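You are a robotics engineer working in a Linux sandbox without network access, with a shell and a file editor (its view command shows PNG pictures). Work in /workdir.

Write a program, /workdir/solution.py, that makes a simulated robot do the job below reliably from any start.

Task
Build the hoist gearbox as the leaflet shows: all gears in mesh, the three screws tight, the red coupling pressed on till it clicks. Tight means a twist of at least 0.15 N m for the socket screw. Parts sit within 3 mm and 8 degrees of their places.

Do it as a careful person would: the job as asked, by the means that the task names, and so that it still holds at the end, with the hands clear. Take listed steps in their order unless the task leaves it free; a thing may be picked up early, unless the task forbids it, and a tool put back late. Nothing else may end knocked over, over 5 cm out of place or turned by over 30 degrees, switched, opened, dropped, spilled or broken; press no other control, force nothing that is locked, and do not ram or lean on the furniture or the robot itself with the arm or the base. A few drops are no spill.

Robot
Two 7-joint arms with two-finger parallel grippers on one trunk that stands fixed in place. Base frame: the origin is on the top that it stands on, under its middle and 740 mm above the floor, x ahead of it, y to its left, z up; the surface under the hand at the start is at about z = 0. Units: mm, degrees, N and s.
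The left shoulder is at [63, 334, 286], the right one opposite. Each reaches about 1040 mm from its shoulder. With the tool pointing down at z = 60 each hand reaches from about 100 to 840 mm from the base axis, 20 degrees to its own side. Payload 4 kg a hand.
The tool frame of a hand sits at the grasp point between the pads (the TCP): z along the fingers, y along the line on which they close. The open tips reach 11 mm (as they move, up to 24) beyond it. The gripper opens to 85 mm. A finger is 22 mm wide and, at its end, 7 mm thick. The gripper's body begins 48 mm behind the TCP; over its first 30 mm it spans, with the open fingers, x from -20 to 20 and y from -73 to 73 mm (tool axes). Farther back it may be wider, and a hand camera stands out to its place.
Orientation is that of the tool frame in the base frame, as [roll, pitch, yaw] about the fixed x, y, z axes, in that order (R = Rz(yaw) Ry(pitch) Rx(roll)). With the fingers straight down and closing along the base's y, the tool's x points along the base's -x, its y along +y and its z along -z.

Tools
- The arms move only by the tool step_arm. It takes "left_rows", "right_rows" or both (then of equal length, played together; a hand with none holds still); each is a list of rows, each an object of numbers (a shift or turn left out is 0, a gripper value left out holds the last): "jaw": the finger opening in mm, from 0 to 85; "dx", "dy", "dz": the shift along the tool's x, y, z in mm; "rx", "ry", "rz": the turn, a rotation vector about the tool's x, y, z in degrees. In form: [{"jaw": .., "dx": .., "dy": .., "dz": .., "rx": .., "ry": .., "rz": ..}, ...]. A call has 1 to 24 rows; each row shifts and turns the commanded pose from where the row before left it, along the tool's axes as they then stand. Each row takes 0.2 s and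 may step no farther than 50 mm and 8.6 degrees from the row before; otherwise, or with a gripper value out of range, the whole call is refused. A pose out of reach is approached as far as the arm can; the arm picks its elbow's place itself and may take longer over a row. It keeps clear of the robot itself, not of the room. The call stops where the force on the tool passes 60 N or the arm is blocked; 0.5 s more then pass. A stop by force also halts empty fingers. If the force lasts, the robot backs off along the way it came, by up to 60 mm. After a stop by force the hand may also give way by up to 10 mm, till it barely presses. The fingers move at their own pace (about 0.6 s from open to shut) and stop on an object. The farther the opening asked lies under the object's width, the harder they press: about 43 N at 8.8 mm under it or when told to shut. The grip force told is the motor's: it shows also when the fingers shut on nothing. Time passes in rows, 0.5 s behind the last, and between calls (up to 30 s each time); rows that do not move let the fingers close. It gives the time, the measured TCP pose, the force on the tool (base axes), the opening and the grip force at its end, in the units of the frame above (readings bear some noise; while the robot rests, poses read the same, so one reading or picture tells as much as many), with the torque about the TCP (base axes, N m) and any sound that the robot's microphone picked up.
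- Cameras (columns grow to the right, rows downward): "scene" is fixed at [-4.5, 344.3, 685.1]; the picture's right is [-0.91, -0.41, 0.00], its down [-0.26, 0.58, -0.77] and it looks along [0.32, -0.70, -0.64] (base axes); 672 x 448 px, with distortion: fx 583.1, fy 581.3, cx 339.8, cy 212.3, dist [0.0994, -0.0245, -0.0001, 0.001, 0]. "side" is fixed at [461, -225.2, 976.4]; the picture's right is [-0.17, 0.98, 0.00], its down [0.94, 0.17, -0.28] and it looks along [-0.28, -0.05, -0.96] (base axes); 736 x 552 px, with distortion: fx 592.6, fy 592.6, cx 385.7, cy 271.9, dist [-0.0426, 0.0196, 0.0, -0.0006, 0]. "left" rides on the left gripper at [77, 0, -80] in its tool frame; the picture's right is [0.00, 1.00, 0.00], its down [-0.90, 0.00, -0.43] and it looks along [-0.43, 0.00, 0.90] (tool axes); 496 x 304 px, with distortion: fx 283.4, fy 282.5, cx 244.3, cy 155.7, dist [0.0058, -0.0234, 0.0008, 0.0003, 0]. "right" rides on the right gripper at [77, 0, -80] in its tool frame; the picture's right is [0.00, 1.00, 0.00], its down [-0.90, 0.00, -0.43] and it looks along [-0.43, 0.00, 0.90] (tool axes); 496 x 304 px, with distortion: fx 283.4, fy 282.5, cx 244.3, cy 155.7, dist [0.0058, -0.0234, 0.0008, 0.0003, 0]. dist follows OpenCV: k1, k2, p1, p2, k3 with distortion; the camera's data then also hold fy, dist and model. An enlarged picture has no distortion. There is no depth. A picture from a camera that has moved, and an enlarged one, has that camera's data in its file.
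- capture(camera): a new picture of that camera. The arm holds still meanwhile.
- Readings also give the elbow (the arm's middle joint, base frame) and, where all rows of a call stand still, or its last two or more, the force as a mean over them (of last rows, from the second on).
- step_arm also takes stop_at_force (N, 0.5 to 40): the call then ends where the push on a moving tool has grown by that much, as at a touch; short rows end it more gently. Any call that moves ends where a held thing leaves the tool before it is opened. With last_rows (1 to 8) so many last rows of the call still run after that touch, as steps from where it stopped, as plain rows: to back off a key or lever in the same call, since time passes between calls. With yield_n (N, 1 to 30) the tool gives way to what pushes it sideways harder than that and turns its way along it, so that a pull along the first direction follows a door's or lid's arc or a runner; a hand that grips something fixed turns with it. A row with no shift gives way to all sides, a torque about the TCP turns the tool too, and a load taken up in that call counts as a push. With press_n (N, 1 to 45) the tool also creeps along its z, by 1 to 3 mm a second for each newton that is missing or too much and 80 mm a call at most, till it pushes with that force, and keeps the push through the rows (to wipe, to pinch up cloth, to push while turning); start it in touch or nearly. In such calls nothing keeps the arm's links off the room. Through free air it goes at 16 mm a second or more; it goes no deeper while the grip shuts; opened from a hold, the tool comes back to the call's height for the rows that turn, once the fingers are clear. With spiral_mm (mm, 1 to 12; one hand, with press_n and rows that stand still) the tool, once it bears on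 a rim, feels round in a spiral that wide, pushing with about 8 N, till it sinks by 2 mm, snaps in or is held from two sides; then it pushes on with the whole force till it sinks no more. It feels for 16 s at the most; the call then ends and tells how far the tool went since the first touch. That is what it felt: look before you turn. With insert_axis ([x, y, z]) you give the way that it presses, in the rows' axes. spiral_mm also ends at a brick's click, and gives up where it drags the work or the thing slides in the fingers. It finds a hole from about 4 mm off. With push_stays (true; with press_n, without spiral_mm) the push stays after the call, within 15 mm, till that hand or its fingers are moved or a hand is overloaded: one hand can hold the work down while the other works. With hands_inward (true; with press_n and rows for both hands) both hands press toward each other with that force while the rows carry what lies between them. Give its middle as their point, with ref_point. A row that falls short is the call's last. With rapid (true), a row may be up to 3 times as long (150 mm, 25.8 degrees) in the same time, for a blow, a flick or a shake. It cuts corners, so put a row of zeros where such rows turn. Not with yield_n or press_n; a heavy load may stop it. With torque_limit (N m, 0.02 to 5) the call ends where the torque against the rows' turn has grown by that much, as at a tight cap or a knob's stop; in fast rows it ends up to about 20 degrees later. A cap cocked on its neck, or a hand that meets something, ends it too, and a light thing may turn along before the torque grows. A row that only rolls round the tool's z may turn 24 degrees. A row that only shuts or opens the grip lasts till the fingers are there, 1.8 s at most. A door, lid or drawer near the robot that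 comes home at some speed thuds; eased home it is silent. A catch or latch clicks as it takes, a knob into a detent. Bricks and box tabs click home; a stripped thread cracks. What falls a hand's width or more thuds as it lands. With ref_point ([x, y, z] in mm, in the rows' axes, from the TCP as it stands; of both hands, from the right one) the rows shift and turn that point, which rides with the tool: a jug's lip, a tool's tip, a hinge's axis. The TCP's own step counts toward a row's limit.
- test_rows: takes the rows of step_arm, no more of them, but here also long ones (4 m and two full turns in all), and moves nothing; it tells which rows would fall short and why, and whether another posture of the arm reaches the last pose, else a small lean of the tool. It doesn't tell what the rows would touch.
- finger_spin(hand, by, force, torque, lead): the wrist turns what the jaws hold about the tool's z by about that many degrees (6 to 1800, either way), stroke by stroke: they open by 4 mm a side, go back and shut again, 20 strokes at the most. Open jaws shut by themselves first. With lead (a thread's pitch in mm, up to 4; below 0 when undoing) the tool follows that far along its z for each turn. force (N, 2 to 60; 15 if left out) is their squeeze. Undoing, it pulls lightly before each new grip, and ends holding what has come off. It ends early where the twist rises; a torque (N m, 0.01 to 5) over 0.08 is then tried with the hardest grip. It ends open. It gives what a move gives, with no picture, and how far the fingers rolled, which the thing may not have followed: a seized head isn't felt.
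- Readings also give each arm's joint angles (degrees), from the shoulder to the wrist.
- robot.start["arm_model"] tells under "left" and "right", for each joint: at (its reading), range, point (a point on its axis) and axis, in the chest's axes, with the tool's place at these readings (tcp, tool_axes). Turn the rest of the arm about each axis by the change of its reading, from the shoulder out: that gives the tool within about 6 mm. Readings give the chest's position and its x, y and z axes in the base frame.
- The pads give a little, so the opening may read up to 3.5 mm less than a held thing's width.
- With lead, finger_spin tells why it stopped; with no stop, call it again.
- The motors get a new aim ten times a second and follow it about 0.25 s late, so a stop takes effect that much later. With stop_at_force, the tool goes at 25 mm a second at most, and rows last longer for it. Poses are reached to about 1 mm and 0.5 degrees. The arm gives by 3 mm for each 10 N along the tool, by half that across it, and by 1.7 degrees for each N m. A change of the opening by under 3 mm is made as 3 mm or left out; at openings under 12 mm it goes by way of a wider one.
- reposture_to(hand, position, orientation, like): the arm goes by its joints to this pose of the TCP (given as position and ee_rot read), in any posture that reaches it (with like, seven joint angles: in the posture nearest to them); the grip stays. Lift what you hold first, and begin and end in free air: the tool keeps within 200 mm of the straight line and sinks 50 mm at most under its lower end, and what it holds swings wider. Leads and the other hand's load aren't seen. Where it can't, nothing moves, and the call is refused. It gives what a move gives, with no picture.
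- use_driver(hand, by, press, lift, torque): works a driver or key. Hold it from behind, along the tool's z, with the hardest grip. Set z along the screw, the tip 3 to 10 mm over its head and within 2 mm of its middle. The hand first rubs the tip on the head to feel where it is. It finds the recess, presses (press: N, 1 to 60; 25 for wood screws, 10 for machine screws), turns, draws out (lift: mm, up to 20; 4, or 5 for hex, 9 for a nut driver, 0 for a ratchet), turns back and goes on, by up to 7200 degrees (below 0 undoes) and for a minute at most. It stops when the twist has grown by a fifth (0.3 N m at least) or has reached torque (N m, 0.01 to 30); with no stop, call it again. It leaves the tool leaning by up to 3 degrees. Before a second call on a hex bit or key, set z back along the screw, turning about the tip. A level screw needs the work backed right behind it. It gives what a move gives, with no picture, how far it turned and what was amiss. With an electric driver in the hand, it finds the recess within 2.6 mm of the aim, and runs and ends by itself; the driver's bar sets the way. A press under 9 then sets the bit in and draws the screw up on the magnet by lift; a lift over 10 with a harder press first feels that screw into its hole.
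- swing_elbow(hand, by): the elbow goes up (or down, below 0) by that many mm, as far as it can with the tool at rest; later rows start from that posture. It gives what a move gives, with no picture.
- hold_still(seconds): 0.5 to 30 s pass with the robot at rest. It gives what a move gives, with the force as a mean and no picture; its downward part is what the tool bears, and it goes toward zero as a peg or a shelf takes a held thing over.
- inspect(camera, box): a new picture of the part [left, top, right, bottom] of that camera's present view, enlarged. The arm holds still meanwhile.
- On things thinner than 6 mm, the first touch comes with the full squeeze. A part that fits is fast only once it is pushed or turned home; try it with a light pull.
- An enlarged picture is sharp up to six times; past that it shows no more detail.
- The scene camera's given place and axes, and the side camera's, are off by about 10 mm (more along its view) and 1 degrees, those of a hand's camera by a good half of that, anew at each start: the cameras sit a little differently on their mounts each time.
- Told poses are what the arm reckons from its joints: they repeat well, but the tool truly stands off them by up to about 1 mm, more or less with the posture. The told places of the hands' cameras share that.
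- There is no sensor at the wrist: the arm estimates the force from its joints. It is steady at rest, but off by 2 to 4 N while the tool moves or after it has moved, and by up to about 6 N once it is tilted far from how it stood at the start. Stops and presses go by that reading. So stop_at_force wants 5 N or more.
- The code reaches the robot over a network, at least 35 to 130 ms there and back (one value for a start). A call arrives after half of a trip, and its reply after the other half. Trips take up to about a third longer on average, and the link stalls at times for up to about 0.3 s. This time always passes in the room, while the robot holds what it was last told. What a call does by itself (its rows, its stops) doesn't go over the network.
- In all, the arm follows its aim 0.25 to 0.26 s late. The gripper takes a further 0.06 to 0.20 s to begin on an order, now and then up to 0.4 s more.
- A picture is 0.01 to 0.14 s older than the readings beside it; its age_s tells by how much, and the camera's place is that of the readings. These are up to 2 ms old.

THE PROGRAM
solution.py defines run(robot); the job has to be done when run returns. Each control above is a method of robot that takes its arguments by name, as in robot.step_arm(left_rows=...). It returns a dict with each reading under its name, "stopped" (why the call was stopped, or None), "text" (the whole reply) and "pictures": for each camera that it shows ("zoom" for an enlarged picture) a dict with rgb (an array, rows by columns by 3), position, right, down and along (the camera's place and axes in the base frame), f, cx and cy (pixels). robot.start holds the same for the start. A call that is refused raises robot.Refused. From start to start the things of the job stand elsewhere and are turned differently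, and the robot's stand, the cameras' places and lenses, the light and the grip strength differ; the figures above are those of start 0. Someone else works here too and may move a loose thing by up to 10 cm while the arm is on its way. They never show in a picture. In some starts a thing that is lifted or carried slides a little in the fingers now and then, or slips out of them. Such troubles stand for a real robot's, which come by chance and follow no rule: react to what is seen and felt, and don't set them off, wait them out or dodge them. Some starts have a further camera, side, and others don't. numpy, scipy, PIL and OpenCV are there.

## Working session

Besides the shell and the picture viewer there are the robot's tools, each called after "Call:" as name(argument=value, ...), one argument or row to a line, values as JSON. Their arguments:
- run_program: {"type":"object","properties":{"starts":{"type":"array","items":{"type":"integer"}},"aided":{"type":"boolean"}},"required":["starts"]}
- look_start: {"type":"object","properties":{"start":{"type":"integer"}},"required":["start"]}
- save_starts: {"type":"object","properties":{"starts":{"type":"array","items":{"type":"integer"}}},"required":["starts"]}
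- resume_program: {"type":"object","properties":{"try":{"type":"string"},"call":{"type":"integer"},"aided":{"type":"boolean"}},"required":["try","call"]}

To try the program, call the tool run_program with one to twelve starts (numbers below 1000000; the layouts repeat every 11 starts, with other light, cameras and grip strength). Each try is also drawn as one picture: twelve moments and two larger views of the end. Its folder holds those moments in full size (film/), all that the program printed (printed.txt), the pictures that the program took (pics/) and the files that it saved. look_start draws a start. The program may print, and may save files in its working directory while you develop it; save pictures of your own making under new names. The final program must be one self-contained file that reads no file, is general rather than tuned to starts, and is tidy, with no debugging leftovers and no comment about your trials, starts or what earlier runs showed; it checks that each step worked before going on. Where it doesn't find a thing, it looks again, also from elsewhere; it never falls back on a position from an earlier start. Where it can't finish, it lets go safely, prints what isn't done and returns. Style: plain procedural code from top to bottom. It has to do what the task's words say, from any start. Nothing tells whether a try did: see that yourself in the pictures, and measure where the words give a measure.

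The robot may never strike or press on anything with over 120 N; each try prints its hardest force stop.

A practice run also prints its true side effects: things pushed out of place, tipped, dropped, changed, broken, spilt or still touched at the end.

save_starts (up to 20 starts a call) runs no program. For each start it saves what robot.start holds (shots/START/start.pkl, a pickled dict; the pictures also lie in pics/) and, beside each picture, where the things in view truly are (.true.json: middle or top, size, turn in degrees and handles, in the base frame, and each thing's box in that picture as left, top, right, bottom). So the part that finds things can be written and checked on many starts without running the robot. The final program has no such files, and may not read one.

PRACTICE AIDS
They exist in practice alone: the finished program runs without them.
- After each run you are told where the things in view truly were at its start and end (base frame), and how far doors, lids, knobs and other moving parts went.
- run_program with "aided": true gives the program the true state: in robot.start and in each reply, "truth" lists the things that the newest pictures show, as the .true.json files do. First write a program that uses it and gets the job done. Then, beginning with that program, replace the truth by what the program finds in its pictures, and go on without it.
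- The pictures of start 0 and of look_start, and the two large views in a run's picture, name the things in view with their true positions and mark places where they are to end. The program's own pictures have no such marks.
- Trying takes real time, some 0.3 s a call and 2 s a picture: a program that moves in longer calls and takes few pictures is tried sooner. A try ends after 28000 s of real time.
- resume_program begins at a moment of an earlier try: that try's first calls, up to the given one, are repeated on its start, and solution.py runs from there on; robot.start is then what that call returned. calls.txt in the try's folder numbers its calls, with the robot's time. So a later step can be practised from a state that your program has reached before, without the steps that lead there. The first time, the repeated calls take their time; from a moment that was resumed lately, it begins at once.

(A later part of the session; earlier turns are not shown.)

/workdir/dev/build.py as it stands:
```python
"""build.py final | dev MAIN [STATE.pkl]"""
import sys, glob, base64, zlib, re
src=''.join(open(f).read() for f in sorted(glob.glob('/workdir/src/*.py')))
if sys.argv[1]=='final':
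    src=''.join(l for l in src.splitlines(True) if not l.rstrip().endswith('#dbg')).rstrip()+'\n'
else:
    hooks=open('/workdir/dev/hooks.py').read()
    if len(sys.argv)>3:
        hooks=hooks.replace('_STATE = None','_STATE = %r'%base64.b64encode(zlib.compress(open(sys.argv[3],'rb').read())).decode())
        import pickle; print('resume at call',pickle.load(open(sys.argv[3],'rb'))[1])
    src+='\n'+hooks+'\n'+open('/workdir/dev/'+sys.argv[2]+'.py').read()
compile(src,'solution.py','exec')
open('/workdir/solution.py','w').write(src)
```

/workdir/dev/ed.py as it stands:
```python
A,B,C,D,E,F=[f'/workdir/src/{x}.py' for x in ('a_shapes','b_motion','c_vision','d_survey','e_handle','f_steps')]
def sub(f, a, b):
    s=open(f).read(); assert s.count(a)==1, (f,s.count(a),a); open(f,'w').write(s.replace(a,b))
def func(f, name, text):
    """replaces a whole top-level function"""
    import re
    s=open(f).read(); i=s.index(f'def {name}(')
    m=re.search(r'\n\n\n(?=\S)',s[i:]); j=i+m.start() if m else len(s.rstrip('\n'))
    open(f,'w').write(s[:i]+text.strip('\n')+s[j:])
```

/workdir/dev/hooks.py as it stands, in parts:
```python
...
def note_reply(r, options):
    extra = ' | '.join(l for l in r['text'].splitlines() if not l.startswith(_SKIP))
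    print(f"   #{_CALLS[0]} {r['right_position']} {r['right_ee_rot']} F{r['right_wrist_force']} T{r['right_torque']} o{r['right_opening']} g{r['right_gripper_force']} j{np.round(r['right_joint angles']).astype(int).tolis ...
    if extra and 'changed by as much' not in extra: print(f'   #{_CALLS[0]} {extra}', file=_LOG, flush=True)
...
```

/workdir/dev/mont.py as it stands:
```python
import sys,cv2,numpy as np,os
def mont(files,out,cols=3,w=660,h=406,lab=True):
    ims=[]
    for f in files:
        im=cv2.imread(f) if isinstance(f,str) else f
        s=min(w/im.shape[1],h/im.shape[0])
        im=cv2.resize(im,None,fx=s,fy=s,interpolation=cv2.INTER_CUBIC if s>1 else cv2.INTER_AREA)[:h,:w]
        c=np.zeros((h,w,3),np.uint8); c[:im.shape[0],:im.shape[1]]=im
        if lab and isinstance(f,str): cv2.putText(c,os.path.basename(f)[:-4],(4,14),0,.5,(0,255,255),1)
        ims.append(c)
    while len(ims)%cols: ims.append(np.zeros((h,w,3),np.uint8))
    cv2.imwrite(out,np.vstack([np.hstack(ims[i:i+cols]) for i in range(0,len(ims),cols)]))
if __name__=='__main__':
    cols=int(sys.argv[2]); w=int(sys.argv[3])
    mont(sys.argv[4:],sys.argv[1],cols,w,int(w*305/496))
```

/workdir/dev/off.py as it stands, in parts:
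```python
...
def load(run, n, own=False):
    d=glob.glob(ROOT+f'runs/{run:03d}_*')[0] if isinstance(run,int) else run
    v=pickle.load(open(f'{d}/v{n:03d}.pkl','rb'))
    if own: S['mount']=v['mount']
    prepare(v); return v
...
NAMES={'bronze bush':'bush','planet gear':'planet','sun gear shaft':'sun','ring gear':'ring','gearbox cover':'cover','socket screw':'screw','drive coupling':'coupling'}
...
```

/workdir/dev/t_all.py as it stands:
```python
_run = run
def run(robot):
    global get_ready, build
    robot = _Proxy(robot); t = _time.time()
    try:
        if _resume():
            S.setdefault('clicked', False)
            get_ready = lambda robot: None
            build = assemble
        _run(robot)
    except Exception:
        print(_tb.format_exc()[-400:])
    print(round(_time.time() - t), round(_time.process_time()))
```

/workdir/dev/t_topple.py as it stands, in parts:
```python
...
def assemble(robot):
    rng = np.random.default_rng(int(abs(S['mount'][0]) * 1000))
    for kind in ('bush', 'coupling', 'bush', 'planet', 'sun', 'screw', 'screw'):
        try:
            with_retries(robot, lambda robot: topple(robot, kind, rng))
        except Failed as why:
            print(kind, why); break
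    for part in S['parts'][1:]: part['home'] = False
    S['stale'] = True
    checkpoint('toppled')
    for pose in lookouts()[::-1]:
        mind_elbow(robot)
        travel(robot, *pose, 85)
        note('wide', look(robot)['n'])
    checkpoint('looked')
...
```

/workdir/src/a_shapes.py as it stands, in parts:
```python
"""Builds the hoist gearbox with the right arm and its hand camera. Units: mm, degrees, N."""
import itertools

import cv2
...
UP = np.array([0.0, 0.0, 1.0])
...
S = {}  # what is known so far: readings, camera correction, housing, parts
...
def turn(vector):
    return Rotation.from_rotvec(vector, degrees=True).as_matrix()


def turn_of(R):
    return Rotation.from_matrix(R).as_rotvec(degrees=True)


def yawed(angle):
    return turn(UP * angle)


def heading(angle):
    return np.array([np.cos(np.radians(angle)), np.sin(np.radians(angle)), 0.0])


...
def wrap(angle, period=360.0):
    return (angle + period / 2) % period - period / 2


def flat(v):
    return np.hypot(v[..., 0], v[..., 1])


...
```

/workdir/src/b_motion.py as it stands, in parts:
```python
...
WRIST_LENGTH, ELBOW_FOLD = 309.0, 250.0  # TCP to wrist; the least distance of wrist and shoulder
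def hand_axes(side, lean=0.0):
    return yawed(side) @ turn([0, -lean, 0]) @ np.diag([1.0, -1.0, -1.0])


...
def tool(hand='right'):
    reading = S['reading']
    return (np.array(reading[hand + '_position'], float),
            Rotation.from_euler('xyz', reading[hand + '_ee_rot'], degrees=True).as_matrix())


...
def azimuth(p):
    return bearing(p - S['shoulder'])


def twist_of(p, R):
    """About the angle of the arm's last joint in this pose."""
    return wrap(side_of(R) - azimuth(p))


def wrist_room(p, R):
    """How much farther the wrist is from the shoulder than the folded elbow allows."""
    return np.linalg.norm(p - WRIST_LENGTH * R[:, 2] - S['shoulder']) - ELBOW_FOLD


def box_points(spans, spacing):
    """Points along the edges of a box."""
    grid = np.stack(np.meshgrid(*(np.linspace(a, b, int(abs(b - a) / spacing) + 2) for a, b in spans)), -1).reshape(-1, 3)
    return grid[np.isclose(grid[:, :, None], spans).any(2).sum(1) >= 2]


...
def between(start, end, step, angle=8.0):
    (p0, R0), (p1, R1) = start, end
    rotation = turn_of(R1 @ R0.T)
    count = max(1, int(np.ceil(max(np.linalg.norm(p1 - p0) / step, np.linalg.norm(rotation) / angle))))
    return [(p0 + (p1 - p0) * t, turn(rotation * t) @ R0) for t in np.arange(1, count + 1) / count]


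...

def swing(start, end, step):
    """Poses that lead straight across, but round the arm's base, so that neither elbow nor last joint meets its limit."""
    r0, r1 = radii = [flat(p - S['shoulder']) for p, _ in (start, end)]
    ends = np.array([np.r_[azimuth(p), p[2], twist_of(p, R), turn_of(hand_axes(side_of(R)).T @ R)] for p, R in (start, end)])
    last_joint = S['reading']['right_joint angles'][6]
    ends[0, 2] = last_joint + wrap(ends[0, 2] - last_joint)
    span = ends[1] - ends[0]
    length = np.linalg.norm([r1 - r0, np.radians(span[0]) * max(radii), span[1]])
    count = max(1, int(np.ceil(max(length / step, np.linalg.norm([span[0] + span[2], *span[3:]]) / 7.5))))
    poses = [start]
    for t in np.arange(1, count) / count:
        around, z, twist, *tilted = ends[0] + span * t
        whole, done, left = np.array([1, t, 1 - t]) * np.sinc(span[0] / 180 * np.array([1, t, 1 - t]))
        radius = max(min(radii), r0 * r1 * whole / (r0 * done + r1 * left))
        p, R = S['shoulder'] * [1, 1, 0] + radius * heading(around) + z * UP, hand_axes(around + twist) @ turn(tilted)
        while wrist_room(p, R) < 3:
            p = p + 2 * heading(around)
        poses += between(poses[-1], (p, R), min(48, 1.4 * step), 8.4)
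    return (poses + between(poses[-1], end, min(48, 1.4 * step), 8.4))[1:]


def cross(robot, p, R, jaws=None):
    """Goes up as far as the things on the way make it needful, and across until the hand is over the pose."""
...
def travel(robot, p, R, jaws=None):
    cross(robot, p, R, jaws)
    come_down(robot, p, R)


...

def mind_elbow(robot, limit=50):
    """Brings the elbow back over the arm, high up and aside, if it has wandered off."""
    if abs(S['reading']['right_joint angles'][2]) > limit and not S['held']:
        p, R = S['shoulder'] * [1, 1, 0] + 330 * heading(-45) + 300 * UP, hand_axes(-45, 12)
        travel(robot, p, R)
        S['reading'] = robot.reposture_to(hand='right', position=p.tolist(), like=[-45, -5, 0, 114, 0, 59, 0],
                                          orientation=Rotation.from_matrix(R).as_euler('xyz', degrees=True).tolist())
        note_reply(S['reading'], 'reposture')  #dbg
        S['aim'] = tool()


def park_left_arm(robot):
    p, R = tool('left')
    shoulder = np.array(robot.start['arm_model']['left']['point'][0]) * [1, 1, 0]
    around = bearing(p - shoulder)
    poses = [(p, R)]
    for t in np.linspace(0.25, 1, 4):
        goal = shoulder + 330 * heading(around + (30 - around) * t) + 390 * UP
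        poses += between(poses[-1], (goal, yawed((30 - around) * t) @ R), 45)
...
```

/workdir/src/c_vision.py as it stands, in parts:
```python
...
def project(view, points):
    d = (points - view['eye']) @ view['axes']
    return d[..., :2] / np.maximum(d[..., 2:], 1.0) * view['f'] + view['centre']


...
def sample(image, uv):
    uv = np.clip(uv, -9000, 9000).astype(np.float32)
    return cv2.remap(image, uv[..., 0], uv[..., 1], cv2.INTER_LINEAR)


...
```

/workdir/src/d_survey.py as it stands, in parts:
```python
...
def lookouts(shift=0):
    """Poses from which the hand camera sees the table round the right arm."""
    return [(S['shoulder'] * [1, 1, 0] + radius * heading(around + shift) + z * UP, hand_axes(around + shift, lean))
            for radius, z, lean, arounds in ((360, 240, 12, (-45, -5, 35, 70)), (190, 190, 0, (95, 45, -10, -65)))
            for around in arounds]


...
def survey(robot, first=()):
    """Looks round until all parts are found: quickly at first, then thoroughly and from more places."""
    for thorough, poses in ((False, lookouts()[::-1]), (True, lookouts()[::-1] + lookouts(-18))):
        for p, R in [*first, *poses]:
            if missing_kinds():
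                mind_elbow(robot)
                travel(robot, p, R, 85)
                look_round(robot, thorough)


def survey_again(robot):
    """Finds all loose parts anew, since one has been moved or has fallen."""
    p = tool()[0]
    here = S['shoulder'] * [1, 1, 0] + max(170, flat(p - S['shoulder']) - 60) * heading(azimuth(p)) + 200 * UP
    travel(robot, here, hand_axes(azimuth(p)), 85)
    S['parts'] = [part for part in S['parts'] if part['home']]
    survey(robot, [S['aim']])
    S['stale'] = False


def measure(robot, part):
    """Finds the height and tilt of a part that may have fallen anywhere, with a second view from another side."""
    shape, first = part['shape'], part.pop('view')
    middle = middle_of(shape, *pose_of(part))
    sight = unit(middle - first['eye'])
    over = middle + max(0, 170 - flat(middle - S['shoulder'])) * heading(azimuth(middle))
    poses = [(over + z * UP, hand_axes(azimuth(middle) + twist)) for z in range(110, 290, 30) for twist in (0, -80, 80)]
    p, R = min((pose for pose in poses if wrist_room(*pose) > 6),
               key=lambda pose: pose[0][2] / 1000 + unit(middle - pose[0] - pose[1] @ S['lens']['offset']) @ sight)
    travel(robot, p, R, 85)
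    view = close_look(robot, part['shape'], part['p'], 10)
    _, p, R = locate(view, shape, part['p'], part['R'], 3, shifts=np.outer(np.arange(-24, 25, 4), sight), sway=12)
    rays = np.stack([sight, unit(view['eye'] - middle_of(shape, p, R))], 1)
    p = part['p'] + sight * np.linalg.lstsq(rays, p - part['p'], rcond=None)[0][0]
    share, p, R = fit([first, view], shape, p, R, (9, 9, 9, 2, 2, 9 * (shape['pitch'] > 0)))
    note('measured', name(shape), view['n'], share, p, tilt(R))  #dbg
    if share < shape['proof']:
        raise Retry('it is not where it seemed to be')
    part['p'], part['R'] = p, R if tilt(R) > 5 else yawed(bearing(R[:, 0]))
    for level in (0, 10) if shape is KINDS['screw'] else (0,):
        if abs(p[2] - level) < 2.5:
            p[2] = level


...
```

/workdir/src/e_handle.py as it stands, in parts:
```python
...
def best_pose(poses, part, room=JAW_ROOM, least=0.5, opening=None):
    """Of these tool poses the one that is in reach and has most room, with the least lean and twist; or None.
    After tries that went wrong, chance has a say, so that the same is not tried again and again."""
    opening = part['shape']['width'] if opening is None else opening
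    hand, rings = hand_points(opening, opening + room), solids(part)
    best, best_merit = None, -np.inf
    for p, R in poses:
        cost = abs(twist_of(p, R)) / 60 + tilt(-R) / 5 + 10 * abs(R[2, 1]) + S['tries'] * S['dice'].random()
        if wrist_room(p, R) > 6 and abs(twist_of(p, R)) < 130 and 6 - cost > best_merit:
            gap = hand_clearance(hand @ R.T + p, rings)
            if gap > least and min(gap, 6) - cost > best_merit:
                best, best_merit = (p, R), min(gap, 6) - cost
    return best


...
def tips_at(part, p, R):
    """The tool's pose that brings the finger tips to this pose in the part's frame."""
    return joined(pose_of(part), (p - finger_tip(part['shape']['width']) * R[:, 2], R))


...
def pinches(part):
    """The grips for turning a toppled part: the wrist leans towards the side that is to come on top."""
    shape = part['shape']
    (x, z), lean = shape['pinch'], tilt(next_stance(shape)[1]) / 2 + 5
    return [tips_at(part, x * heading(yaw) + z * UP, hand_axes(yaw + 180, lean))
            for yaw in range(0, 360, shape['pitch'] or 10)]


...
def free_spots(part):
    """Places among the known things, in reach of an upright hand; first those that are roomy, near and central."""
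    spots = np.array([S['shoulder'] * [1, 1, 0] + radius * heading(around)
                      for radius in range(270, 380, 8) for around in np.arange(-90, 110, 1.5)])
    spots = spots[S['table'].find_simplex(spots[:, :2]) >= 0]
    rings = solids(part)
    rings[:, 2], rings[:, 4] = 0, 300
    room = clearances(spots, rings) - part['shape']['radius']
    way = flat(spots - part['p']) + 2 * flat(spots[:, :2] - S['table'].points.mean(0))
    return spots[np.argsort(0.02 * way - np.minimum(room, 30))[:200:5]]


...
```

```bash
cd /workdir; for s in 34 37; do echo == $s; tail -14 runs/027_start$s/full.txt | cut -c1-230; done; echo == 40; grep -n -E "RETRY|stopped in|DROPPED" runs/027_start40/log.txt | cut -c1-200 | head -12; echo == 35;  grep -n -E "RETRY|stopped in|DROPPED" runs/027_start35/log.txt | cut -c1-200 | head -14
```

```text
== 34
   #129 [306.2, -206.0, 28.6] [179.9, -0.3, 10.1] F[0.0, -0.8, 0.7] T[-0.07, -0.21, -0.02] o23.9 g0.0 j[21, 31, -8, 138, 22, 11, -38] {'stop_at_force': 9} 
   #130 [306.1, -206.1, 28.6] [-179.6, -0.2, 10.1] F[0.1, -0.8, -0.3] T[-0.11, -0.2, 0.01] o15.2 g51.3 j[20, 31, -8, 138, 21, 11, -38]  
[130 t205] grip bush lean 0.00 twist -16.70 off [ 0.38 -0.36  0.29] [ 0.26 -0.28  0.29] 15.20
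   #131 [306.1, -206.4, 40.6] [-179.6, -0.2, 10.1] F[0.5, -0.3, -0.4] T[-0.11, -0.2, -0.1] o15.2 g51.9 j[18, 29, -11, 138, 20, 14, -37]  
   #132 [280.0, -400.3, 112.4] [179.9, -51.4, -110.4] F[-1.1, 0.0, 0.1] T[-0.06, -0.2, -0.08] o15.2 g51.9 j[59, 48, 46, 128, 10, 49, -134]  
   #133 [265.4, -436.5, 112.3] [179.8, -62.8, -137.0] F[0.6, 1.6, -1.4] T[-0.32, 0.11, 0.0] o15.2 g52.1 j[42, 60, 46, 114, 3, 68, -134]  
   #134 [265.9, -436.9, 49.6] [179.9, -62.9, -137.3] F[0.4, 1.7, -0.8] T[-0.29, 0.09, 0.12] o15.2 g51.7 j[39, 68, 42, 112, -2, 62, -136] {'stop_at_force': 14} 
   #135 [265.9, -436.9, 50.0] [179.9, -62.9, -137.3] F[0.7, 1.7, -0.7] T[-0.27, 0.1, 0.06] o41.0 g0.1 j[40, 68, 42, 112, -2, 62, -136]  
   #136 [265.7, -436.4, 120.4] [179.9, -62.7, -137.2] F[0.1, 2.3, -2.0] T[-0.41, 0.07, -0.01] o41.0 g0.0 j[42, 59, 47, 114, 4, 68, -134]  
   #137 [268.0, -491.7, 124.4] [-179.9, -7.3, 20.0] F[0.4, -1.6, 0.7] T[0.22, 0.02, 0.12] o84.7 g0.1 j[13, 23, 77, 139, 135, -45, -62]  
   #138 [268.5, -500.2, 124.5] [-179.9, -0.2, 40.8] F[0.1, -1.3, 0.3] T[0.27, -0.07, -0.05] o84.7 g0.1 j[16, 25, 74, 135, 143, -44, -55]  
[139 t226] measured coupling 69 0.68 [ 267.7  -499.7    -0.42] 0.03
   #140 [293.7, -563.2, 300.3] [-180.0, -11.9, -45.1] F[-0.2, -0.8, 1.1] T[0.19, -0.13, 0.03] o84.7 g0.1 j[32, 38, 123, 115, 140, -81, -126]  
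   #142 [418.8, -362.6, 241.1] [-179.8, -12.0, -5.3] F[-0.1, -1.2, 0.8] T[0.1, -0.13, 0.0] o84.7 g0.1 j[59, 47, 114, 119, 127, -81, -116]  
== 37
   #126 [300.6, -209.0, 44.4] [179.8, -0.1, 29.5] F[0.7, 1.0, 0.1] T[-0.2, 0.0, 0.06] o24.4 g0.1 j[11, 30, -21, 138, 37, 17, -35]  
   #127 [301.3, -209.2, 28.1] [179.8, 0.0, 29.5] F[0.5, 0.6, 0.6] T[-0.07, 0.02, 0.07] o24.4 g0.0 j[15, 32, -15, 139, 40, 13, -38] {'stop_at_force': 9} 
   #128 [301.3, -209.2, 28.3] [179.7, -0.1, 30.0] F[0.7, 0.0, 1.0] T[0.02, 0.01, 0.03] o15.1 g49.1 j[15, 32, -15, 139, 40, 13, -38]  
[128 t205] grip bush lean 0.00 twist 3.04 off [0.23 0.22 0.48] [0.23 0.22 0.28] 15.10
   #129 [300.9, -209.2, 40.6] [179.7, -0.1, 30.0] F[-0.1, 0.6, 0.9] T[-0.08, -0.12, -0.07] o15.1 g48.9 j[11, 30, -21, 138, 40, 17, -37]  
   #130 [306.7, 63.0, 96.2] [-179.5, -62.9, -29.8] F[-0.2, 2.2, 1.3] T[0.16, -0.15, -0.01] o15.1 g48.7 j[100, 60, 18, 90, -139, -72, 37]  
   #131 [306.4, 62.9, 51.5] [-179.5, -63.0, -29.7] F[0.6, 2.3, 0.6] T[0.07, -0.07, -0.03] o15.1 g48.9 j[100, 65, 18, 88, -140, -69, 34] {'stop_at_force': 14} 
   #132 [305.5, 63.0, 50.5] [-179.5, -63.0, -29.7] F[0.5, 2.3, 0.3] T[0.02, -0.22, 0.0] o41.2 g0.1 j[100, 65, 18, 88, -140, -69, 34]  
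   #133 [305.5, 63.0, 121.3] [-179.5, -62.8, -29.7] F[0.0, 2.0, -0.6] T[0.09, -0.23, -0.07] o41.2 g0.0 j[101, 57, 19, 90, -139, -73, 39]  
   #134 [186.2, -443.7, 174.7] [-180.0, -8.2, -122.8] F[1.4, 1.7, 0.8] T[-0.16, 0.21, -0.03] o85.3 g0.0 j[44, -18, 56, 144, -151, -54, 49]  
   #135 [151.4, -474.0, 183.7] [180.0, 0.1, -137.3] F[0.6, 1.8, 0.5] T[-0.23, 0.13, 0.0] o85.3 g0.2 j[31, -32, 58, 142, -149, -60, 49]  
[136 t227] measured coupling 67 0.59 [ 150.46 -469.06    1.04] 0.31
   #137 [293.1, -564.8, 298.9] [-179.8, -11.5, -45.0] F[0.7, 1.5, 0.6] T[-0.06, 0.08, -0.07] o85.3 g0.1 j[67, -47, 58, 114, -131, -88, 119]  
   #139 [418.7, -362.9, 239.5] [179.9, -12.0, -5.2] F[1.2, 1.4, 0.0] T[-0.18, 0.08, -0.02] o85.3 g0.1 j[108, -43, 74, 119, -128, -73, 122]  
== 40
34:   #104 stops so far: 1, the hardest at 69 N | stopped in row 13 (right hand): the force on the tool passed its limit at 69 N (the readings are from after the stop); the commanded pose is now the m
35:[104 t183] RETRY the hand did not get to its place (stopped in row 13 (right hand): the force on the tool passed its limit at 69 N (the readings are from after the stop); the commanded pose is now 
89:[163 t291] RETRY the hand did not get to its place (None)
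193:[269 t507] RETRY the hand did not get to its place (stopped in row 7 (right hand): the force on the tool changed by as much as was asked; the commanded pose now lies on the row's line, as far alon
248:[329 t610] RETRY the hand did not get to its place (None)
316:[400 t761] RETRY the hand did not get to its place (None)
319:[402 t764] RETRY the hand did not get to its place (None)
== 35
35:[100 t174] RETRY something is in the way
59:[163 t283] RETRY something is in the way
83:[230 t400] RETRY something is in the way
107:[294 t517] RETRY something is in the way
131:[360 t636] RETRY something is in the way
155:[419 t739] RETRY something is in the way
180:[487 t858] RETRY something is in the way
192:[506 t888] RETRY the hand did not get to its place (None)
194:[509 t894] RETRY the hand did not get to its place (None)
196:[512 t900] RETRY the hand did not get to its place (None)
199:[516 t908] RETRY the hand did not get to its place (None)
202:[520 t917] RETRY the hand did not get to its place (None)
204:[524 t927] RETRY the hand did not get to its place (None)
206:[528 t939] RETRY the hand did not get to its place (None)
```

```bash
cd /workdir && grep -B9 -A3 -m1 "passed its limit" runs/027_start40/full.txt | cut -c1-200; echo; grep -B3 "RETRY the hand did not" runs/027_start40/full.txt | grep "#" | tail -12| cut -c1-290; echo == 35; grep -B7 -m2 "RETRY something" runs/027_start35/full.txt | cut -c1-200;  grep -B2 -m1 "RETRY the hand did not" runs/027_start35/full.txt | cut -c1-300; grep -c reposture runs/02[45]_*/full.txt | tr '\n' ' '
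```

```text
   #96 [296.1, -466.1, 73.6] [179.6, 9.9, -30.0] F[0.5, -0.3, -1.9] T[0.05, 0.14, -0.05] o38.5 g0.0 j[-36, 27, -9, 127, 7, 36, -8]  
   #97 [293.5, -465.1, 75.4] [179.8, -0.1, -30.5] F[-0.8, 0.2, -1.0] T[-0.03, -0.05, -0.12] o38.5 g0.1 j[-36, 22, -8, 137, 8, 22, -9]  
[98 t167] examine coupling 41 0.78 [ 294.26 -465.07   -0.09] 9.94 True
   #99 [294.3, -465.5, 56.2] [179.8, 0.0, -30.0] F[0.6, -0.6, -0.7] T[0.0, 0.12, -0.02] o38.5 g0.1 j[-35, 26, -6, 138, 9, 17, -10]  
   #100 [294.4, -465.2, 27.8] [179.8, 0.0, -29.9] F[-0.4, -0.1, 0.0] T[-0.03, -0.05, 0.09] o38.5 g0.1 j[-32, 31, -3, 139, 11, 10, -11] {'stop_at_force': 9} 
   #101 [294.2, -465.4, 28.8] [-179.7, 0.0, -30.0] F[-0.6, -0.7, -0.6] T[0.07, -0.12, -0.01] o29.2 g53.8 j[-34, 31, -4, 139, 10, 10, -10]  
[101 t172] grip coupling lean 0.00 twist -0.05 off [0.19 0.04 0.31] [ 0.11  0.31 -0.69] 29.20
   #102 [294.4, -465.4, 40.3] [-179.7, 0.0, -30.0] F[1.0, -1.5, -3.0] T[0.24, 0.14, -0.12] o29.2 g54.0 j[-35, 29, -5, 138, 10, 13, -10]  
   #103 [303.5, -211.5, 94.0] [-180.0, -39.9, -54.2] F[1.5, -3.5, -1.1] T[0.36, 0.15, 0.08] o29.2 g54.4 j[104, 45, 56, 134, 3, 31, -110]  
   #104 [310.5, 54.2, 98.8] [179.9, -61.2, -66.2] F[1.6, -2.4, -1.4] T[-0.06, 0.01, -0.12] o29.2 g53.5 j[94, 75, 44, 58, 2, 100, -127]  stops so far: 1, the hardest at 69 N | stopped in row 13 (right 
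[104 t183] RETRY the hand did not get to its place (stopped in row 13 (right hand): the force on the tool passed its limit at 69 N (the readings are from after the stop); the commanded pose is now the
   #105 [310.4, 54.2, 129.2] [179.9, -61.4, -66.2] F[2.6, -2.0, -1.8] T[-0.04, 0.08, -0.42] o29.2 g54.3 j[95, 72, 45, 58, 4, 102, -126]  stops so far: 1, the hardest at 69 N
   #106 [346.3, -370.9, 113.4] [-179.8, -15.7, -38.8] F[1.2, 0.1, -1.7] T[-0.11, 0.16, -0.13] o29.2 g53.8 j[24, 12, 25, 144, 19, 13, -57]  stops so far: 1, the hardest at 69 N

   #162 [285.9, -182.5, 100.2] [179.7, -42.8, -52.5] F[2.1, -0.7, -2.1] T[0.01, 0.15, -0.23] o29.5 g53.8 j[109, 46, 53, 130, 6, 38, -118]  stops so far: 1, the hardest at 69 N
   #163 [259.5, 16.3, 99.8] [179.7, -61.0, -62.6] F[1.8, -2.5, -1.6] T[0.02, 0.07, -0.24] o29.5 g53.7 j[99, 67, 34, 74, 9, 92, -136]  right hand out of reach, approached as far as the arm can: row 10 (row 10: the arm would meet the other arm; short by 17.0 mm and 1.0 degrees) | stops so fa
   #267 [358.3, -147.5, 41.9] [179.8, 0.0, 35.8] F[0.2, -1.5, -3.2] T[0.13, 0.16, -0.12] o41.5 g53.2 j[31, 33, 0, 124, 1, 23, 3]  stops so far: 1, the hardest at 69 N
   #268 [332.3, 56.0, 95.0] [-179.9, -62.9, -72.6] F[2.9, -2.5, -3.8] T[-0.12, 0.04, -0.3] o41.5 g53.0 j[88, 79, 44, 47, 1, 108, -129]  stops so far: 1, the hardest at 69 N
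   #269 [333.2, 56.2, 75.1] [179.1, -62.7, -72.1] F[5.5, -2.3, -2.7] T[-0.14, 0.31, -0.72] o41.5 g53.4 j[87, 81, 44, 46, 0, 108, -130] {'stop_at_force': 14} stops so far: 1, the hardest at 69 N | stopped in row 7 (right hand): the force on the tool changed by as much as was asked; the comm
   #327 [169.9, 64.6, 121.9] [179.6, -62.8, -33.0] F[2.5, -1.0, -2.7] T[0.16, -0.12, -0.31] o67.5 g0.1 j[101, 59, -2, 82, 39, 94, -154]  stops so far: 1, the hardest at 69 N
   #328 [151.4, -68.7, 122.7] [-180.0, -61.0, -36.7] F[2.8, -2.4, -2.3] T[0.13, 0.03, -0.17] o85.2 g0.1 j[97, 50, -14, 107, 38, 86, -174]  right hand out of reach, approached as far as the arm can: row 4 (row 4: the arm would meet the robot's body; short by 4.0 mm and 0.0 degrees) | stops 
   #329 [177.1, -148.4, 210.7] [-151.4, -35.1, -80.3] F[1.6, -2.0, 0.0] T[0.23, 0.25, -0.13] o85.2 g0.0 j[131, 20, 40, 127, 23, 68, -176]  stops so far: 1, the hardest at 69 N
   #399 [398.9, -30.6, 64.3] [179.9, -0.4, 40.2] F[1.5, -1.4, -2.3] T[0.24, 0.32, -0.07] o12.8 g53.8 j[68, 43, 42, 105, 142, -46, -147]  stops so far: 1, the hardest at 69 N
   #400 [287.5, -12.5, 91.1] [179.9, -21.8, 10.0] F[1.9, -0.8, -0.9] T[0.12, 0.32, 0.03] o12.8 g53.7 j[115, 43, 69, 130, 120, -27, -175]  right hand out of reach, approached as far as the arm can: row 9 (row 9: the arm would meet the robot's body; short by 17.0 mm and 6.0 degrees) | stops 
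   #401 [287.5, -12.2, 93.3] [180.0, -21.7, 10.0] F[1.6, -1.2, -1.1] T[0.26, 0.27, -0.07] o12.8 g53.6 j[116, 43, 69, 130, 121, -27, -175]  right hand out of reach, approached as far as the arm can: row 1 (row 1: the arm would meet the robot's body; short by 5.0 mm and 0.0 degrees) | stops 
   #402 [399.8, -30.6, 65.1] [180.0, -0.3, 40.2] F[1.1, -1.9, -2.2] T[0.26, 0.16, -0.09] o12.8 g53.5 j[74, 46, 52, 105, 134, -52, -140]  stops so far: 1, the hardest at 69 N
== 35
[95 t166] grip coupling lean 10.00 twist 1.04 off [ 0.38 -0.19  0.14] [ 0.18 -0.27  0.17] 29.60
   #96 [232.3, -488.3, 39.9] [180.0, 9.9, -41.5] F[1.5, 2.1, 2.0] T[-0.18, 0.1, -0.04] o29.6 g46.6 j[-43, 30, 0, 136, 0, 24, 1]  
   #97 [273.6, -512.1, 111.8] [179.6, 10.0, -39.7] F[1.5, 1.8, 0.4] T[-0.2, 0.09, 0.15] o29.6 g45.9 j[-40, 22, 0, 124, 1, 44, 0]  
   #98 [273.7, -512.9, 52.4] [179.6, 9.9, -39.8] F[-0.4, 0.9, 1.2] T[0.01, -0.01, 0.07] o29.6 g46.2 j[-41, 31, -1, 127, 2, 32, -1] {'stop_at_force': 14} 
   #99 [273.7, -512.2, 42.3] [179.6, 9.9, -39.8] F[0.2, 1.0, 2.4] T[-0.1, 0.02, 0.12] o29.6 g45.6 j[-41, 32, -1, 127, 2, 30, -2] {'stop_at_force': 8} stopped in row 7 (right hand): the force on the to
[99 t174] push 8 True [ 271.58 -510.68   14.74] [0.2, 1.0, 2.4]
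[100 t174] in hand coupling 43 0.75 [-0.2   0.35 -0.05] [-0.42  0.2  -1.38]
[100 t174] RETRY something is in the way
--
[158 t274] grip coupling lean 10.00 twist 1.89 off [-0.67  0.19  0.82] [-0.77  0.11  0.64] 29.60
   #159 [232.0, -488.2, 38.8] [-179.7, 10.0, -40.5] F[0.7, 1.1, 0.2] T[-0.11, -0.14, -0.11] o29.6 g45.5 j[-51, 31, -10, 136, 12, 24, -11]  
   #160 [273.8, -511.6, 110.9] [-179.4, 10.3, -19.5] F[1.1, 2.2, 1.7] T[-0.23, -0.02, 0.03] o29.6 g45.4 j[-53, 24, -20, 123, 14, 45, 4]  
   #161 [273.7, -511.4, 51.0] [-179.4, 10.2, -19.6] F[1.3, 0.9, 0.8] T[0.02, -0.01, 0.08] o29.6 g45.8 j[-49, 32, -15, 127, 19, 34, -1] {'stop_at_force': 14} 
   #162 [273.6, -511.4, 41.6] [-179.3, 10.3, -19.6] F[1.1, 1.7, 1.7] T[-0.2, 0.19, 0.2] o29.6 g45.9 j[-48, 34, -14, 127, 20, 32, -2] {'stop_at_force': 8} stopped in row 7 (right hand): the force on th
[162 t283] push 8 True [ 272.04 -510.49   14.34] [1.1, 1.7, 1.7]
[163 t283] in hand coupling 71 0.75 [-0.52  0.53 -0.07] [-0.55 -0.17 -1.53]
[163 t283] RETRY something is in the way
   #505 [230.7, -488.4, 139.7] [-179.8, 9.5, -109.1] F[-0.2, 1.1, 1.7] T[-0.3, -0.31, 0.06] o85.2 g0.0 j[-175, -40, -87, 133, -46, 70, 7]  
   #506 [231.7, -488.1, 131.5] [-180.0, 9.2, -109.0] F[1.6, 0.4, 2.0] T[-0.01, 0.06, 0.01] o85.2 g0.1 j[-175, -46, -84, 133, -50, 74, 13] {'stop_at_force': 14} right hand out of reach, approached as far as the arm can: row 3 (row 3: joint 1 at its end (1 is at the shoulder); short by 6.0 mm and 0.0 
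[506 t888] RETRY the hand did not get to its place (None)
runs/024_start1/full.txt:5 runs/024_start10/full.txt:1 runs/024_start20/full.txt:1 runs/024_start21/full.txt:1 runs/024_start22/full.txt:3 runs/024_start23/full.txt:16 runs/024_start24/full.txt:1 runs/024_start25/full.txt:16 runs/024_start5/full.txt:1 runs/024_start6/full.txt:1 runs/024_start7/full.txt:1 runs/024_start9/full.txt:1 runs/025_start1/full.txt:28 runs/025_start25/full.txt:36 runs/025_start26/full.txt:1 runs/025_start27/full.txt:1 runs/025_start28/full.txt:1 runs/025_start29/full.txt:1 runs/025_start30/full.txt:1 runs/025_start31/full.txt:3 runs/025_start32/full.txt:1 runs/025_start33/full.txt:3 runs/025_start6/full.txt:1 runs/025_start9/full.txt:7 
```

```bash
cd /workdir/dev && cat > p3.py <<'E'
from ed import *
func(B,'swing','''
def swing(start, end, step):
    """Poses that lead straight across, but round the arm's base, so that neither elbow nor last joint meets its limit."""
    r0, r1 = radii = [flat(p - S['shoulder']) for p, _ in (start, end)]
    ends = np.array([np.r_[azimuth(p), p[2], twist_of(p, R), turn_of(yawed(-azimuth(p)) @ R @ hand_axes(twist_of(p, R)).T)]
                     for p, R in (start, end)])
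    last_joint = S['reading']['right_joint angles'][6]
    ends[0, 2] = last_joint + wrap(ends[0, 2] - last_joint)
    span = ends[1] - ends[0]
    length = np.linalg.norm([r1 - r0, np.radians(span[0]) * max(radii), span[1]])
    count = max(1, int(np.ceil(max(length / step, np.linalg.norm([span[0] + span[2], *span[3:]]) / 7.5))))
    poses = [start]
    for t in np.arange(1, count) / count:
        around, z, twist, *tilted = ends[0] + span * t
        whole, done, left = np.array([1, t, 1 - t]) * np.sinc(span[0] / 180 * np.array([1, t, 1 - t]))
        radius = max(min(radii), r0 * r1 * whole / (r0 * done + r1 * left))
        p, R = beside_base(radius, around, z), yawed(around) @ turn(tilted) @ hand_axes(twist)
        while wrist_room(p, R) < 3:
            p = p + 2 * heading(around)
        poses += between(poses[-1], (p, R), min(48, 1.4 * step), 8.4)
    return (poses + between(poses[-1], end, min(48, 1.4 * step), 8.4))[1:]
''')
sub(B,"def twist_of(p, R):",'''def beside_base(radius, around, z):
    return S['shoulder'] * [1, 1, 0] + radius * heading(around) + z * UP


def twist_of(p, R):''')
sub(B,"def box_points(",'''def in_reach(p, R):
    """Whether the joints allow the pose, with the wrist and elbow well away from the trunk and the other arm."""
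    aside = azimuth(p - WRIST_LENGTH * R[:, 2]) - azimuth(p)
    return wrist_room(p, R) > 6 and abs(twist_of(p, R)) < 130 and (aside < 15 or azimuth(p) + 2 * aside < 100)


def box_points(''')
sub(E,"if wrist_room(p, R) > 6 and abs(twist_of(p, R)) < 130 and 6 - cost > best_merit:","if 6 - cost > best_merit and in_reach(p, R):")
sub(D,"if wrist_room(*pose) > 6),","if in_reach(*pose)),")
sub(D,"(S['shoulder'] * [1, 1, 0] + radius * heading(around + shift) + z * UP, hand_axes","(beside_base(radius, around + shift, z), hand_axes")
sub(D,"here = S['shoulder'] * [1, 1, 0] + max(170, flat(p - S['shoulder']) - 60) * heading(azimuth(p)) + 200 * UP\n    travel(robot, here, hand","travel(robot, beside_base(max(170, flat(p - S['shoulder']) - 60), azimuth(p), 200), hand")
sub(D,"    travel(robot, p, R, 85)\n    view = close_look","    mind_elbow(robot)\n    travel(robot, p, R, 85)\n    view = close_look")
sub(E,"""np.array([S['shoulder'] * [1, 1, 0] + radius * heading(around)
                      for radius in range(270, 380, 8) for around in np.arange(-90, 110, 1.5)])""","""np.array([beside_base(radius, around, 0) for radius in range(270, 380, 8) for around in np.arange(-90, 110, 1.5)])""")
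sub(E,"    return spots[np.argsort(0.02 * way","    way += 250 * S['tries'] * np.sin(spots @ S['dice'].normal(0, 0.03, 3))\n    return spots[np.argsort(0.02 * way")
sub(E,"""    return [tips_at(part, x * heading(yaw) + z * UP, hand_axes(yaw + 180, lean))
            for yaw in range(0, 360, shape['pitch'] or 10)]""","""    poses = [tips_at(part, x * heading(yaw) + z * UP, hand_axes(yaw + 180, lean))
             for yaw in range(0, 360, shape['pitch'] or 10)]
    return [pose for pose in poses if abs(twist_of(*pose)) > 90]""")
func(B,'mind_elbow','''
def mind_elbow(robot, limit=50):
    """Brings the elbow back over the arm, high up and aside, if it has wandered off or the wrist has flipped over."""
    for radius, z, lean in ((330, 300, 12), (430, 240, 35), (500, 260, 55)):
        joints = S['reading']['right_joint angles']
        if (abs(joints[2]) > limit or abs(joints[4]) > 100) and not S['held']:
            p, R = beside_base(radius, -45, z), hand_axes(-45, lean)
            with contextlib.suppress(Retry):
                travel(robot, p, R)
            if tool()[0][2] > 200:
                with contextlib.suppress(robot.Refused):
                    S['reading'] = robot.reposture_to(
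                        hand='right', position=p.tolist(), like=[-45, -5, 0, 114, 0, 59, 0],
                        orientation=Rotation.from_matrix(R).as_euler('xyz', degrees=True).tolist())
                    note_reply(S['reading'], 'reposture')  #dbg
                    limit = 50
            S['aim'] = tool()
''')
sub(A,"import itertools\n","import contextlib\nimport itertools\n")
E
python3 p3.py; cat > t_flip.py <<'E'
def assemble(robot):
    S['reading'] = robot.start; S['aim'] = tool()
    mind_elbow(robot)
    print(S['reading']['right_joint angles'], tool()[0])
E
cat t_all.py >> t_flip.py; cd ..; python3 dev/build.py dev t_flip runs/027_start34/state_survey.pkl
```

```text
resume at call 60
```

Call:
resume_program(
  try="runs/027_start34",
  call=138,
)

```text
start 34: the program ran to its end; ended at 248 s after 3 calls; force stops 0; side effects: none; picture: runs/028_start34/film.png
truly, at the start (base frame, mm): bronze bush middle [334.0, -156.0, 8.0], turned -100.0 degrees; bronze bush middle [215.0, -190.0, 8.0], turned -82.0 degrees; bronze bush middle [132.0, -347.0, 8.0], turned -104.0 degrees; bronze bush middle [252.0, -342.0, 8.0], turned -84.0 degrees; planet gear middle [159.0, -160.0, 8.0], turned -67.0 degrees; planet gear middle [216.0, -269.0, 8.0], turned -93.0 degrees; planet gear middle [112.0, -250.0, 8.0], turned -92.0 degrees; sun gear shaft middle [188.0, -477.0, 38.0], turned -126.0 degrees; ring gear middle [383.0, -460.0, 9.0], turned -93.0 degrees; gearbox cover middle [384.0, -280.0, 27.0], turned -30.0 degrees; socket screw middle [395.0, -35.0, 22.0], turned -90.0 degrees; socket screw middle [395.0, -75.0, 22.0], turned -90.0 degrees; socket screw middle [395.0, -115.0, 22.0], turned -90.0 degrees; drive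 coupling middle [267.0, -500.0, 15.0], turned -84.0 degrees; leaflet middle [584.0, -215.0, 133.0], turned -90.0 degrees; hex key middle [455.0, -75.0, 13.0], turned -90.0 degrees
truly, at the end (base frame, mm): bronze bush middle [285.0, -423.0, 8.0], turned 131.0 degrees; bronze bush middle [215.0, -190.0, 8.0], turned -82.0 degrees; bronze bush middle [132.0, -347.0, 8.0], turned -104.0 degrees; bronze bush middle [252.0, -342.0, 8.0], turned -84.0 degrees; planet gear middle [159.0, -160.0, 8.0], turned -67.0 degrees; planet gear middle [216.0, -269.0, 8.0], turned -93.0 degrees; planet gear middle [112.0, -250.0, 8.0], turned -92.0 degrees; sun gear shaft middle [188.0, -477.0, 38.0], turned -126.0 degrees; ring gear middle [383.0, -460.0, 9.0], turned -93.0 degrees; gearbox cover middle [384.0, -280.0, 27.0], turned -30.0 degrees; socket screw middle [395.0, -35.0, 22.0], turned -90.0 degrees; socket screw middle [395.0, -75.0, 22.0], turned -90.0 degrees; socket screw middle [395.0, -115.0, 22.0], turned -90.0 degrees; drive coupling middle [267.0, -500.0, 15.0], turned -84.0 degrees; leaflet middle [584.0, -215.0, 133.0], turned -90.0 degrees; hex key middle [455.0, -75.0, 13.0], turned -90.0 degrees
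[-49.9, -4.4, -4.2, 113.4, -0.6, 58.6, 1.0] [ 293.6 -563.7  299.9]
The gearbox is built.
15 0
```

```bash
cd /workdir; cut -c1-250 runs/028*/full.txt; for s in 27 36; do grep -E "wide|RETRY" runs/027_start$s/log.txt | cut -c1-100| tr '\n' ';'; echo; done; python3 - <<'E'
import pickle,glob,re
for s in (27,36):
    L=open(f'/workdir/runs/027_start{s}/log.txt').read()
    ns=[int(x) for x in re.findall(r'wide (\d+)',L)]
    v=pickle.load(open(f'/workdir/runs/027_start{s}/v{ns[1]:03d}.pkl','rb')); print(str(v['truth'])[:700])
E
```

```text
   #61 [292.5, -562.8, 300.7] [179.6, -12.1, -45.1] F[-0.1, -0.6, 1.4] T[0.21, -0.09, 0.01] o84.7 g0.0 j[32, 38, 123, 115, 140, -81, -126]  
   #62 [293.6, -563.7, 299.9] [-180.0, -12.3, -44.9] F[-0.2, -1.2, 1.8] T[0.15, -0.06, 0.07] o84.7 g0.0 j[-50, -4, -4, 113, -1, 59, 1] reposture 
   #63 [418.3, -362.6, 240.5] [-179.7, -11.8, -5.3] F[-0.1, -0.8, 0.2] T[0.09, -0.09, 0.1] o84.7 g0.1 j[-28, 5, -23, 117, 2, 47, -2]  
[89 t153] RETRY the fingers met something;[134 t226] RETRY the fingers met something;[198 t335] RETRY the hand did not get to its place (None);[200 t338] RETRY the hand did not get to its place (None);[202 t340] RETRY the hand did not get to its place (None);[204 t343] RETRY the hand did not get to its place (None);[206 t346] RETRY the hand did not get to its place (None);[303 t517] RETRY the hand did not get to its place (None);[305 t524] RETRY the hand did not get to its place (None);[431 t785] wide 150;[433 t788] wide 151;[435 t791] wide 152;[438 t794] wide 153;[442 t806] wide 154;[447 t817] wide 155;[449 t819] wide 156;[452 t823] wide 157;
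[154 t280] RETRY the hand did not get to its place (None);[230 t415] RETRY the hand did not get to its place (None);[311 t574] RETRY the hand did not get to its place (stopped in row 4 (right hand): the force on the ;[380 t709] RETRY the hand did not get to its place (None);[434 t798] RETRY the hand did not get to its place (None);[476 t855] RETRY the hand did not get to its place (None);[525 t926] wide 168;[529 t936] wide 169;[532 t939] wide 170;[534 t941] wide 171;[539 t954] wide 172;[544 t966] wide 173;[546 t968] wide 174;[549 t972] wide 175;
[{'name': 'bronze bush', 'centre': [217.0, -247.0, 8.0], 'size': [16.0, 15.0, 16.0], 'yaw': -73.0, 'tilt': 0, 'foot_top_z': [0.0, 17.0]}, {'name': 'bronze bush', 'centre': [260.0, -466.0, 8.0], 'size': [16.0, 15.0, 16.0], 'yaw': -10.0, 'tilt': 90, 'foot_top_z': [0.0, 15.0]}, {'name': 'bronze bush', 'centre': [202.0, -198.0, 8.0], 'size': [16.0, 15.0, 16.0], 'yaw': -131.0, 'tilt': 90, 'foot_top_z': [-3.0, 19.0]}, {'name': 'bronze bush', 'centre': [198.0, -395.0, 8.0], 'size': [16.0, 15.0, 16.0], 'yaw': -95.0, 'tilt': 0, 'foot_top_z': [0.0, 17.0]}, {'name': 'planet gear', 'centre': [110.0, -41.0, 8.0], 'size': [42.0, 42.0, 16.0], 'yaw': 28.0, 'tilt': 0, 'foot_top_z': [0.0, 16.0]}, {'name': 'pl
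[{'name': 'bronze bush', 'centre': [174.0, -243.0, 8.0], 'size': [16.0, 15.0, 16.0], 'yaw': -89.0, 'tilt': 0, 'foot_top_z': [0.0, 17.0]}, {'name': 'bronze bush', 'centre': [275.0, -322.0, 8.0], 'size': [16.0, 15.0, 16.0], 'yaw': 11.0, 'tilt': 180, 'foot_top_z': [0.0, 17.0]}, {'name': 'bronze bush', 'centre': [209.0, -318.0, 8.0], 'size': [16.0, 15.0, 16.0], 'yaw': -92.0, 'tilt': 0, 'foot_top_z': [0.0, 17.0]}, {'name': 'bronze bush', 'centre': [230.0, 64.0, 8.0], 'size': [16.0, 15.0, 16.0], 'yaw': -117.0, 'tilt': 90, 'foot_top_z': [-3.0, 19.0]}, {'name': 'planet gear', 'centre': [287.0, -365.0, 8.0], 'size': [42.0, 42.0, 16.0], 'yaw': -50.0, 'tilt': 0, 'foot_top_z': [0.0, 16.0]}, {'name': 'pl
```

```bash
cd /workdir; grep -B6 "RETRY the fingers met" runs/027_start27/full.txt | cut -c1-170; cd dev; cat > x2.py <<'E'
from off import *
W={27:range(150,158),36:range(168,176)}
ims=[]
for s in W:
  seen=set()
  for n in W[s]:
    v=load(f'/workdir/runs/027_start{s}',n,True)
    for t in v['truth']:
        if t['name'] in NAMES and t.get('tilt',0)>20:
            uv=project(v,np.array(t['centre']))
            if 20<uv[0]<476 and 20<uv[1]<284 and sample(v['free'],uv[None,None])[0,0]>.5:
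                key=(t['name'],tuple(t['centre']))
                if sum(k==key for k,_ in seen)<2:
                    seen.add((key,n))
                    im=cv2.getRectSubPix(np.ascontiguousarray(v['rgb'][...,::-1]),(70,70),tuple(map(float,uv)))
                    im=cv2.resize(im,(175,175),interpolation=cv2.INTER_CUBIC); cv2.putText(im,f"{s}/{n} {t['tilt']}",(2,12),0,.45,(0,255,255),1); ims.append(im)
mont(ims,'../v/m.png',8,175,175)
E
python3 x2.py
```

```text
[84 t145] examine coupling 39 0.82 [ 235.92 -496.14   -0.65] 55.27 True
   #85 [238.2, -499.2, 55.7] [-180.0, 9.8, -44.9] F[2.6, -1.2, -0.4] T[0.29, 0.46, -0.09] o37.5 g0.1 j[-44, 28, 0, 133, 0, 29, 0]  
   #86 [237.5, -496.9, 55.3] [-180.0, 9.8, -44.9] F[0.0, 0.4, -0.9] T[0.06, 0.07, -0.08] o37.5 g0.1 j[-44, 28, 0, 134, -1, 28, 0]  
   #87 [237.6, -498.4, 55.5] [-180.0, 9.8, -44.9] F[2.1, 0.5, 0.1] T[0.04, 0.41, -0.04] o37.5 g0.0 j[-44, 28, 0, 134, -1, 29, 0]  
   #88 [238.1, -498.2, 32.0] [-180.0, 9.8, -44.9] F[2.1, -1.6, 1.1] T[0.35, 0.38, -0.08] o37.5 g0.1 j[-44, 32, 0, 134, -1, 23, 0] {'stop_at_force': 9} stopped in row 6 (r
   #89 [238.0, -498.0, 55.7] [179.9, 9.7, -44.9] F[1.2, -1.4, -2.1] T[0.34, 0.3, -0.11] o37.5 g0.1 j[-43, 28, 0, 134, -1, 28, 0]  
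[89 t153] RETRY the fingers met something
--
[129 t210] measured coupling 62 0.50 [ 236.68 -496.91    0.35] 1.42
   #130 [236.9, -498.5, 75.4] [179.9, 10.3, -55.5] F[-0.1, -1.6, -0.6] T[0.35, 0.04, -0.06] o38.1 g0.1 j[-47, 25, -1, 132, -2, 33, -8]  
[131 t221] examine coupling 63 0.79 [ 236.34 -496.36   -0.47] -64.65 True
   #132 [238.5, -498.3, 55.5] [180.0, 10.2, -54.8] F[0.6, -1.4, -1.0] T[0.35, 0.15, -0.11] o38.1 g0.0 j[-47, 28, -1, 133, -2, 29, -8]  
   #133 [238.3, -498.3, 30.7] [-179.9, 10.1, -54.3] F[1.7, -2.0, 1.4] T[0.36, 0.29, -0.01] o38.1 g0.1 j[-47, 32, -2, 134, -2, 23, -7] {'stop_at_force': 9} stopped in row 
   #134 [238.6, -498.0, 54.1] [180.0, 10.0, -54.3] F[1.3, 0.4, -1.7] T[0.06, 0.41, -0.04] o38.1 g0.1 j[-46, 28, -1, 133, -2, 28, -7]  
[134 t226] RETRY the fingers met something
```

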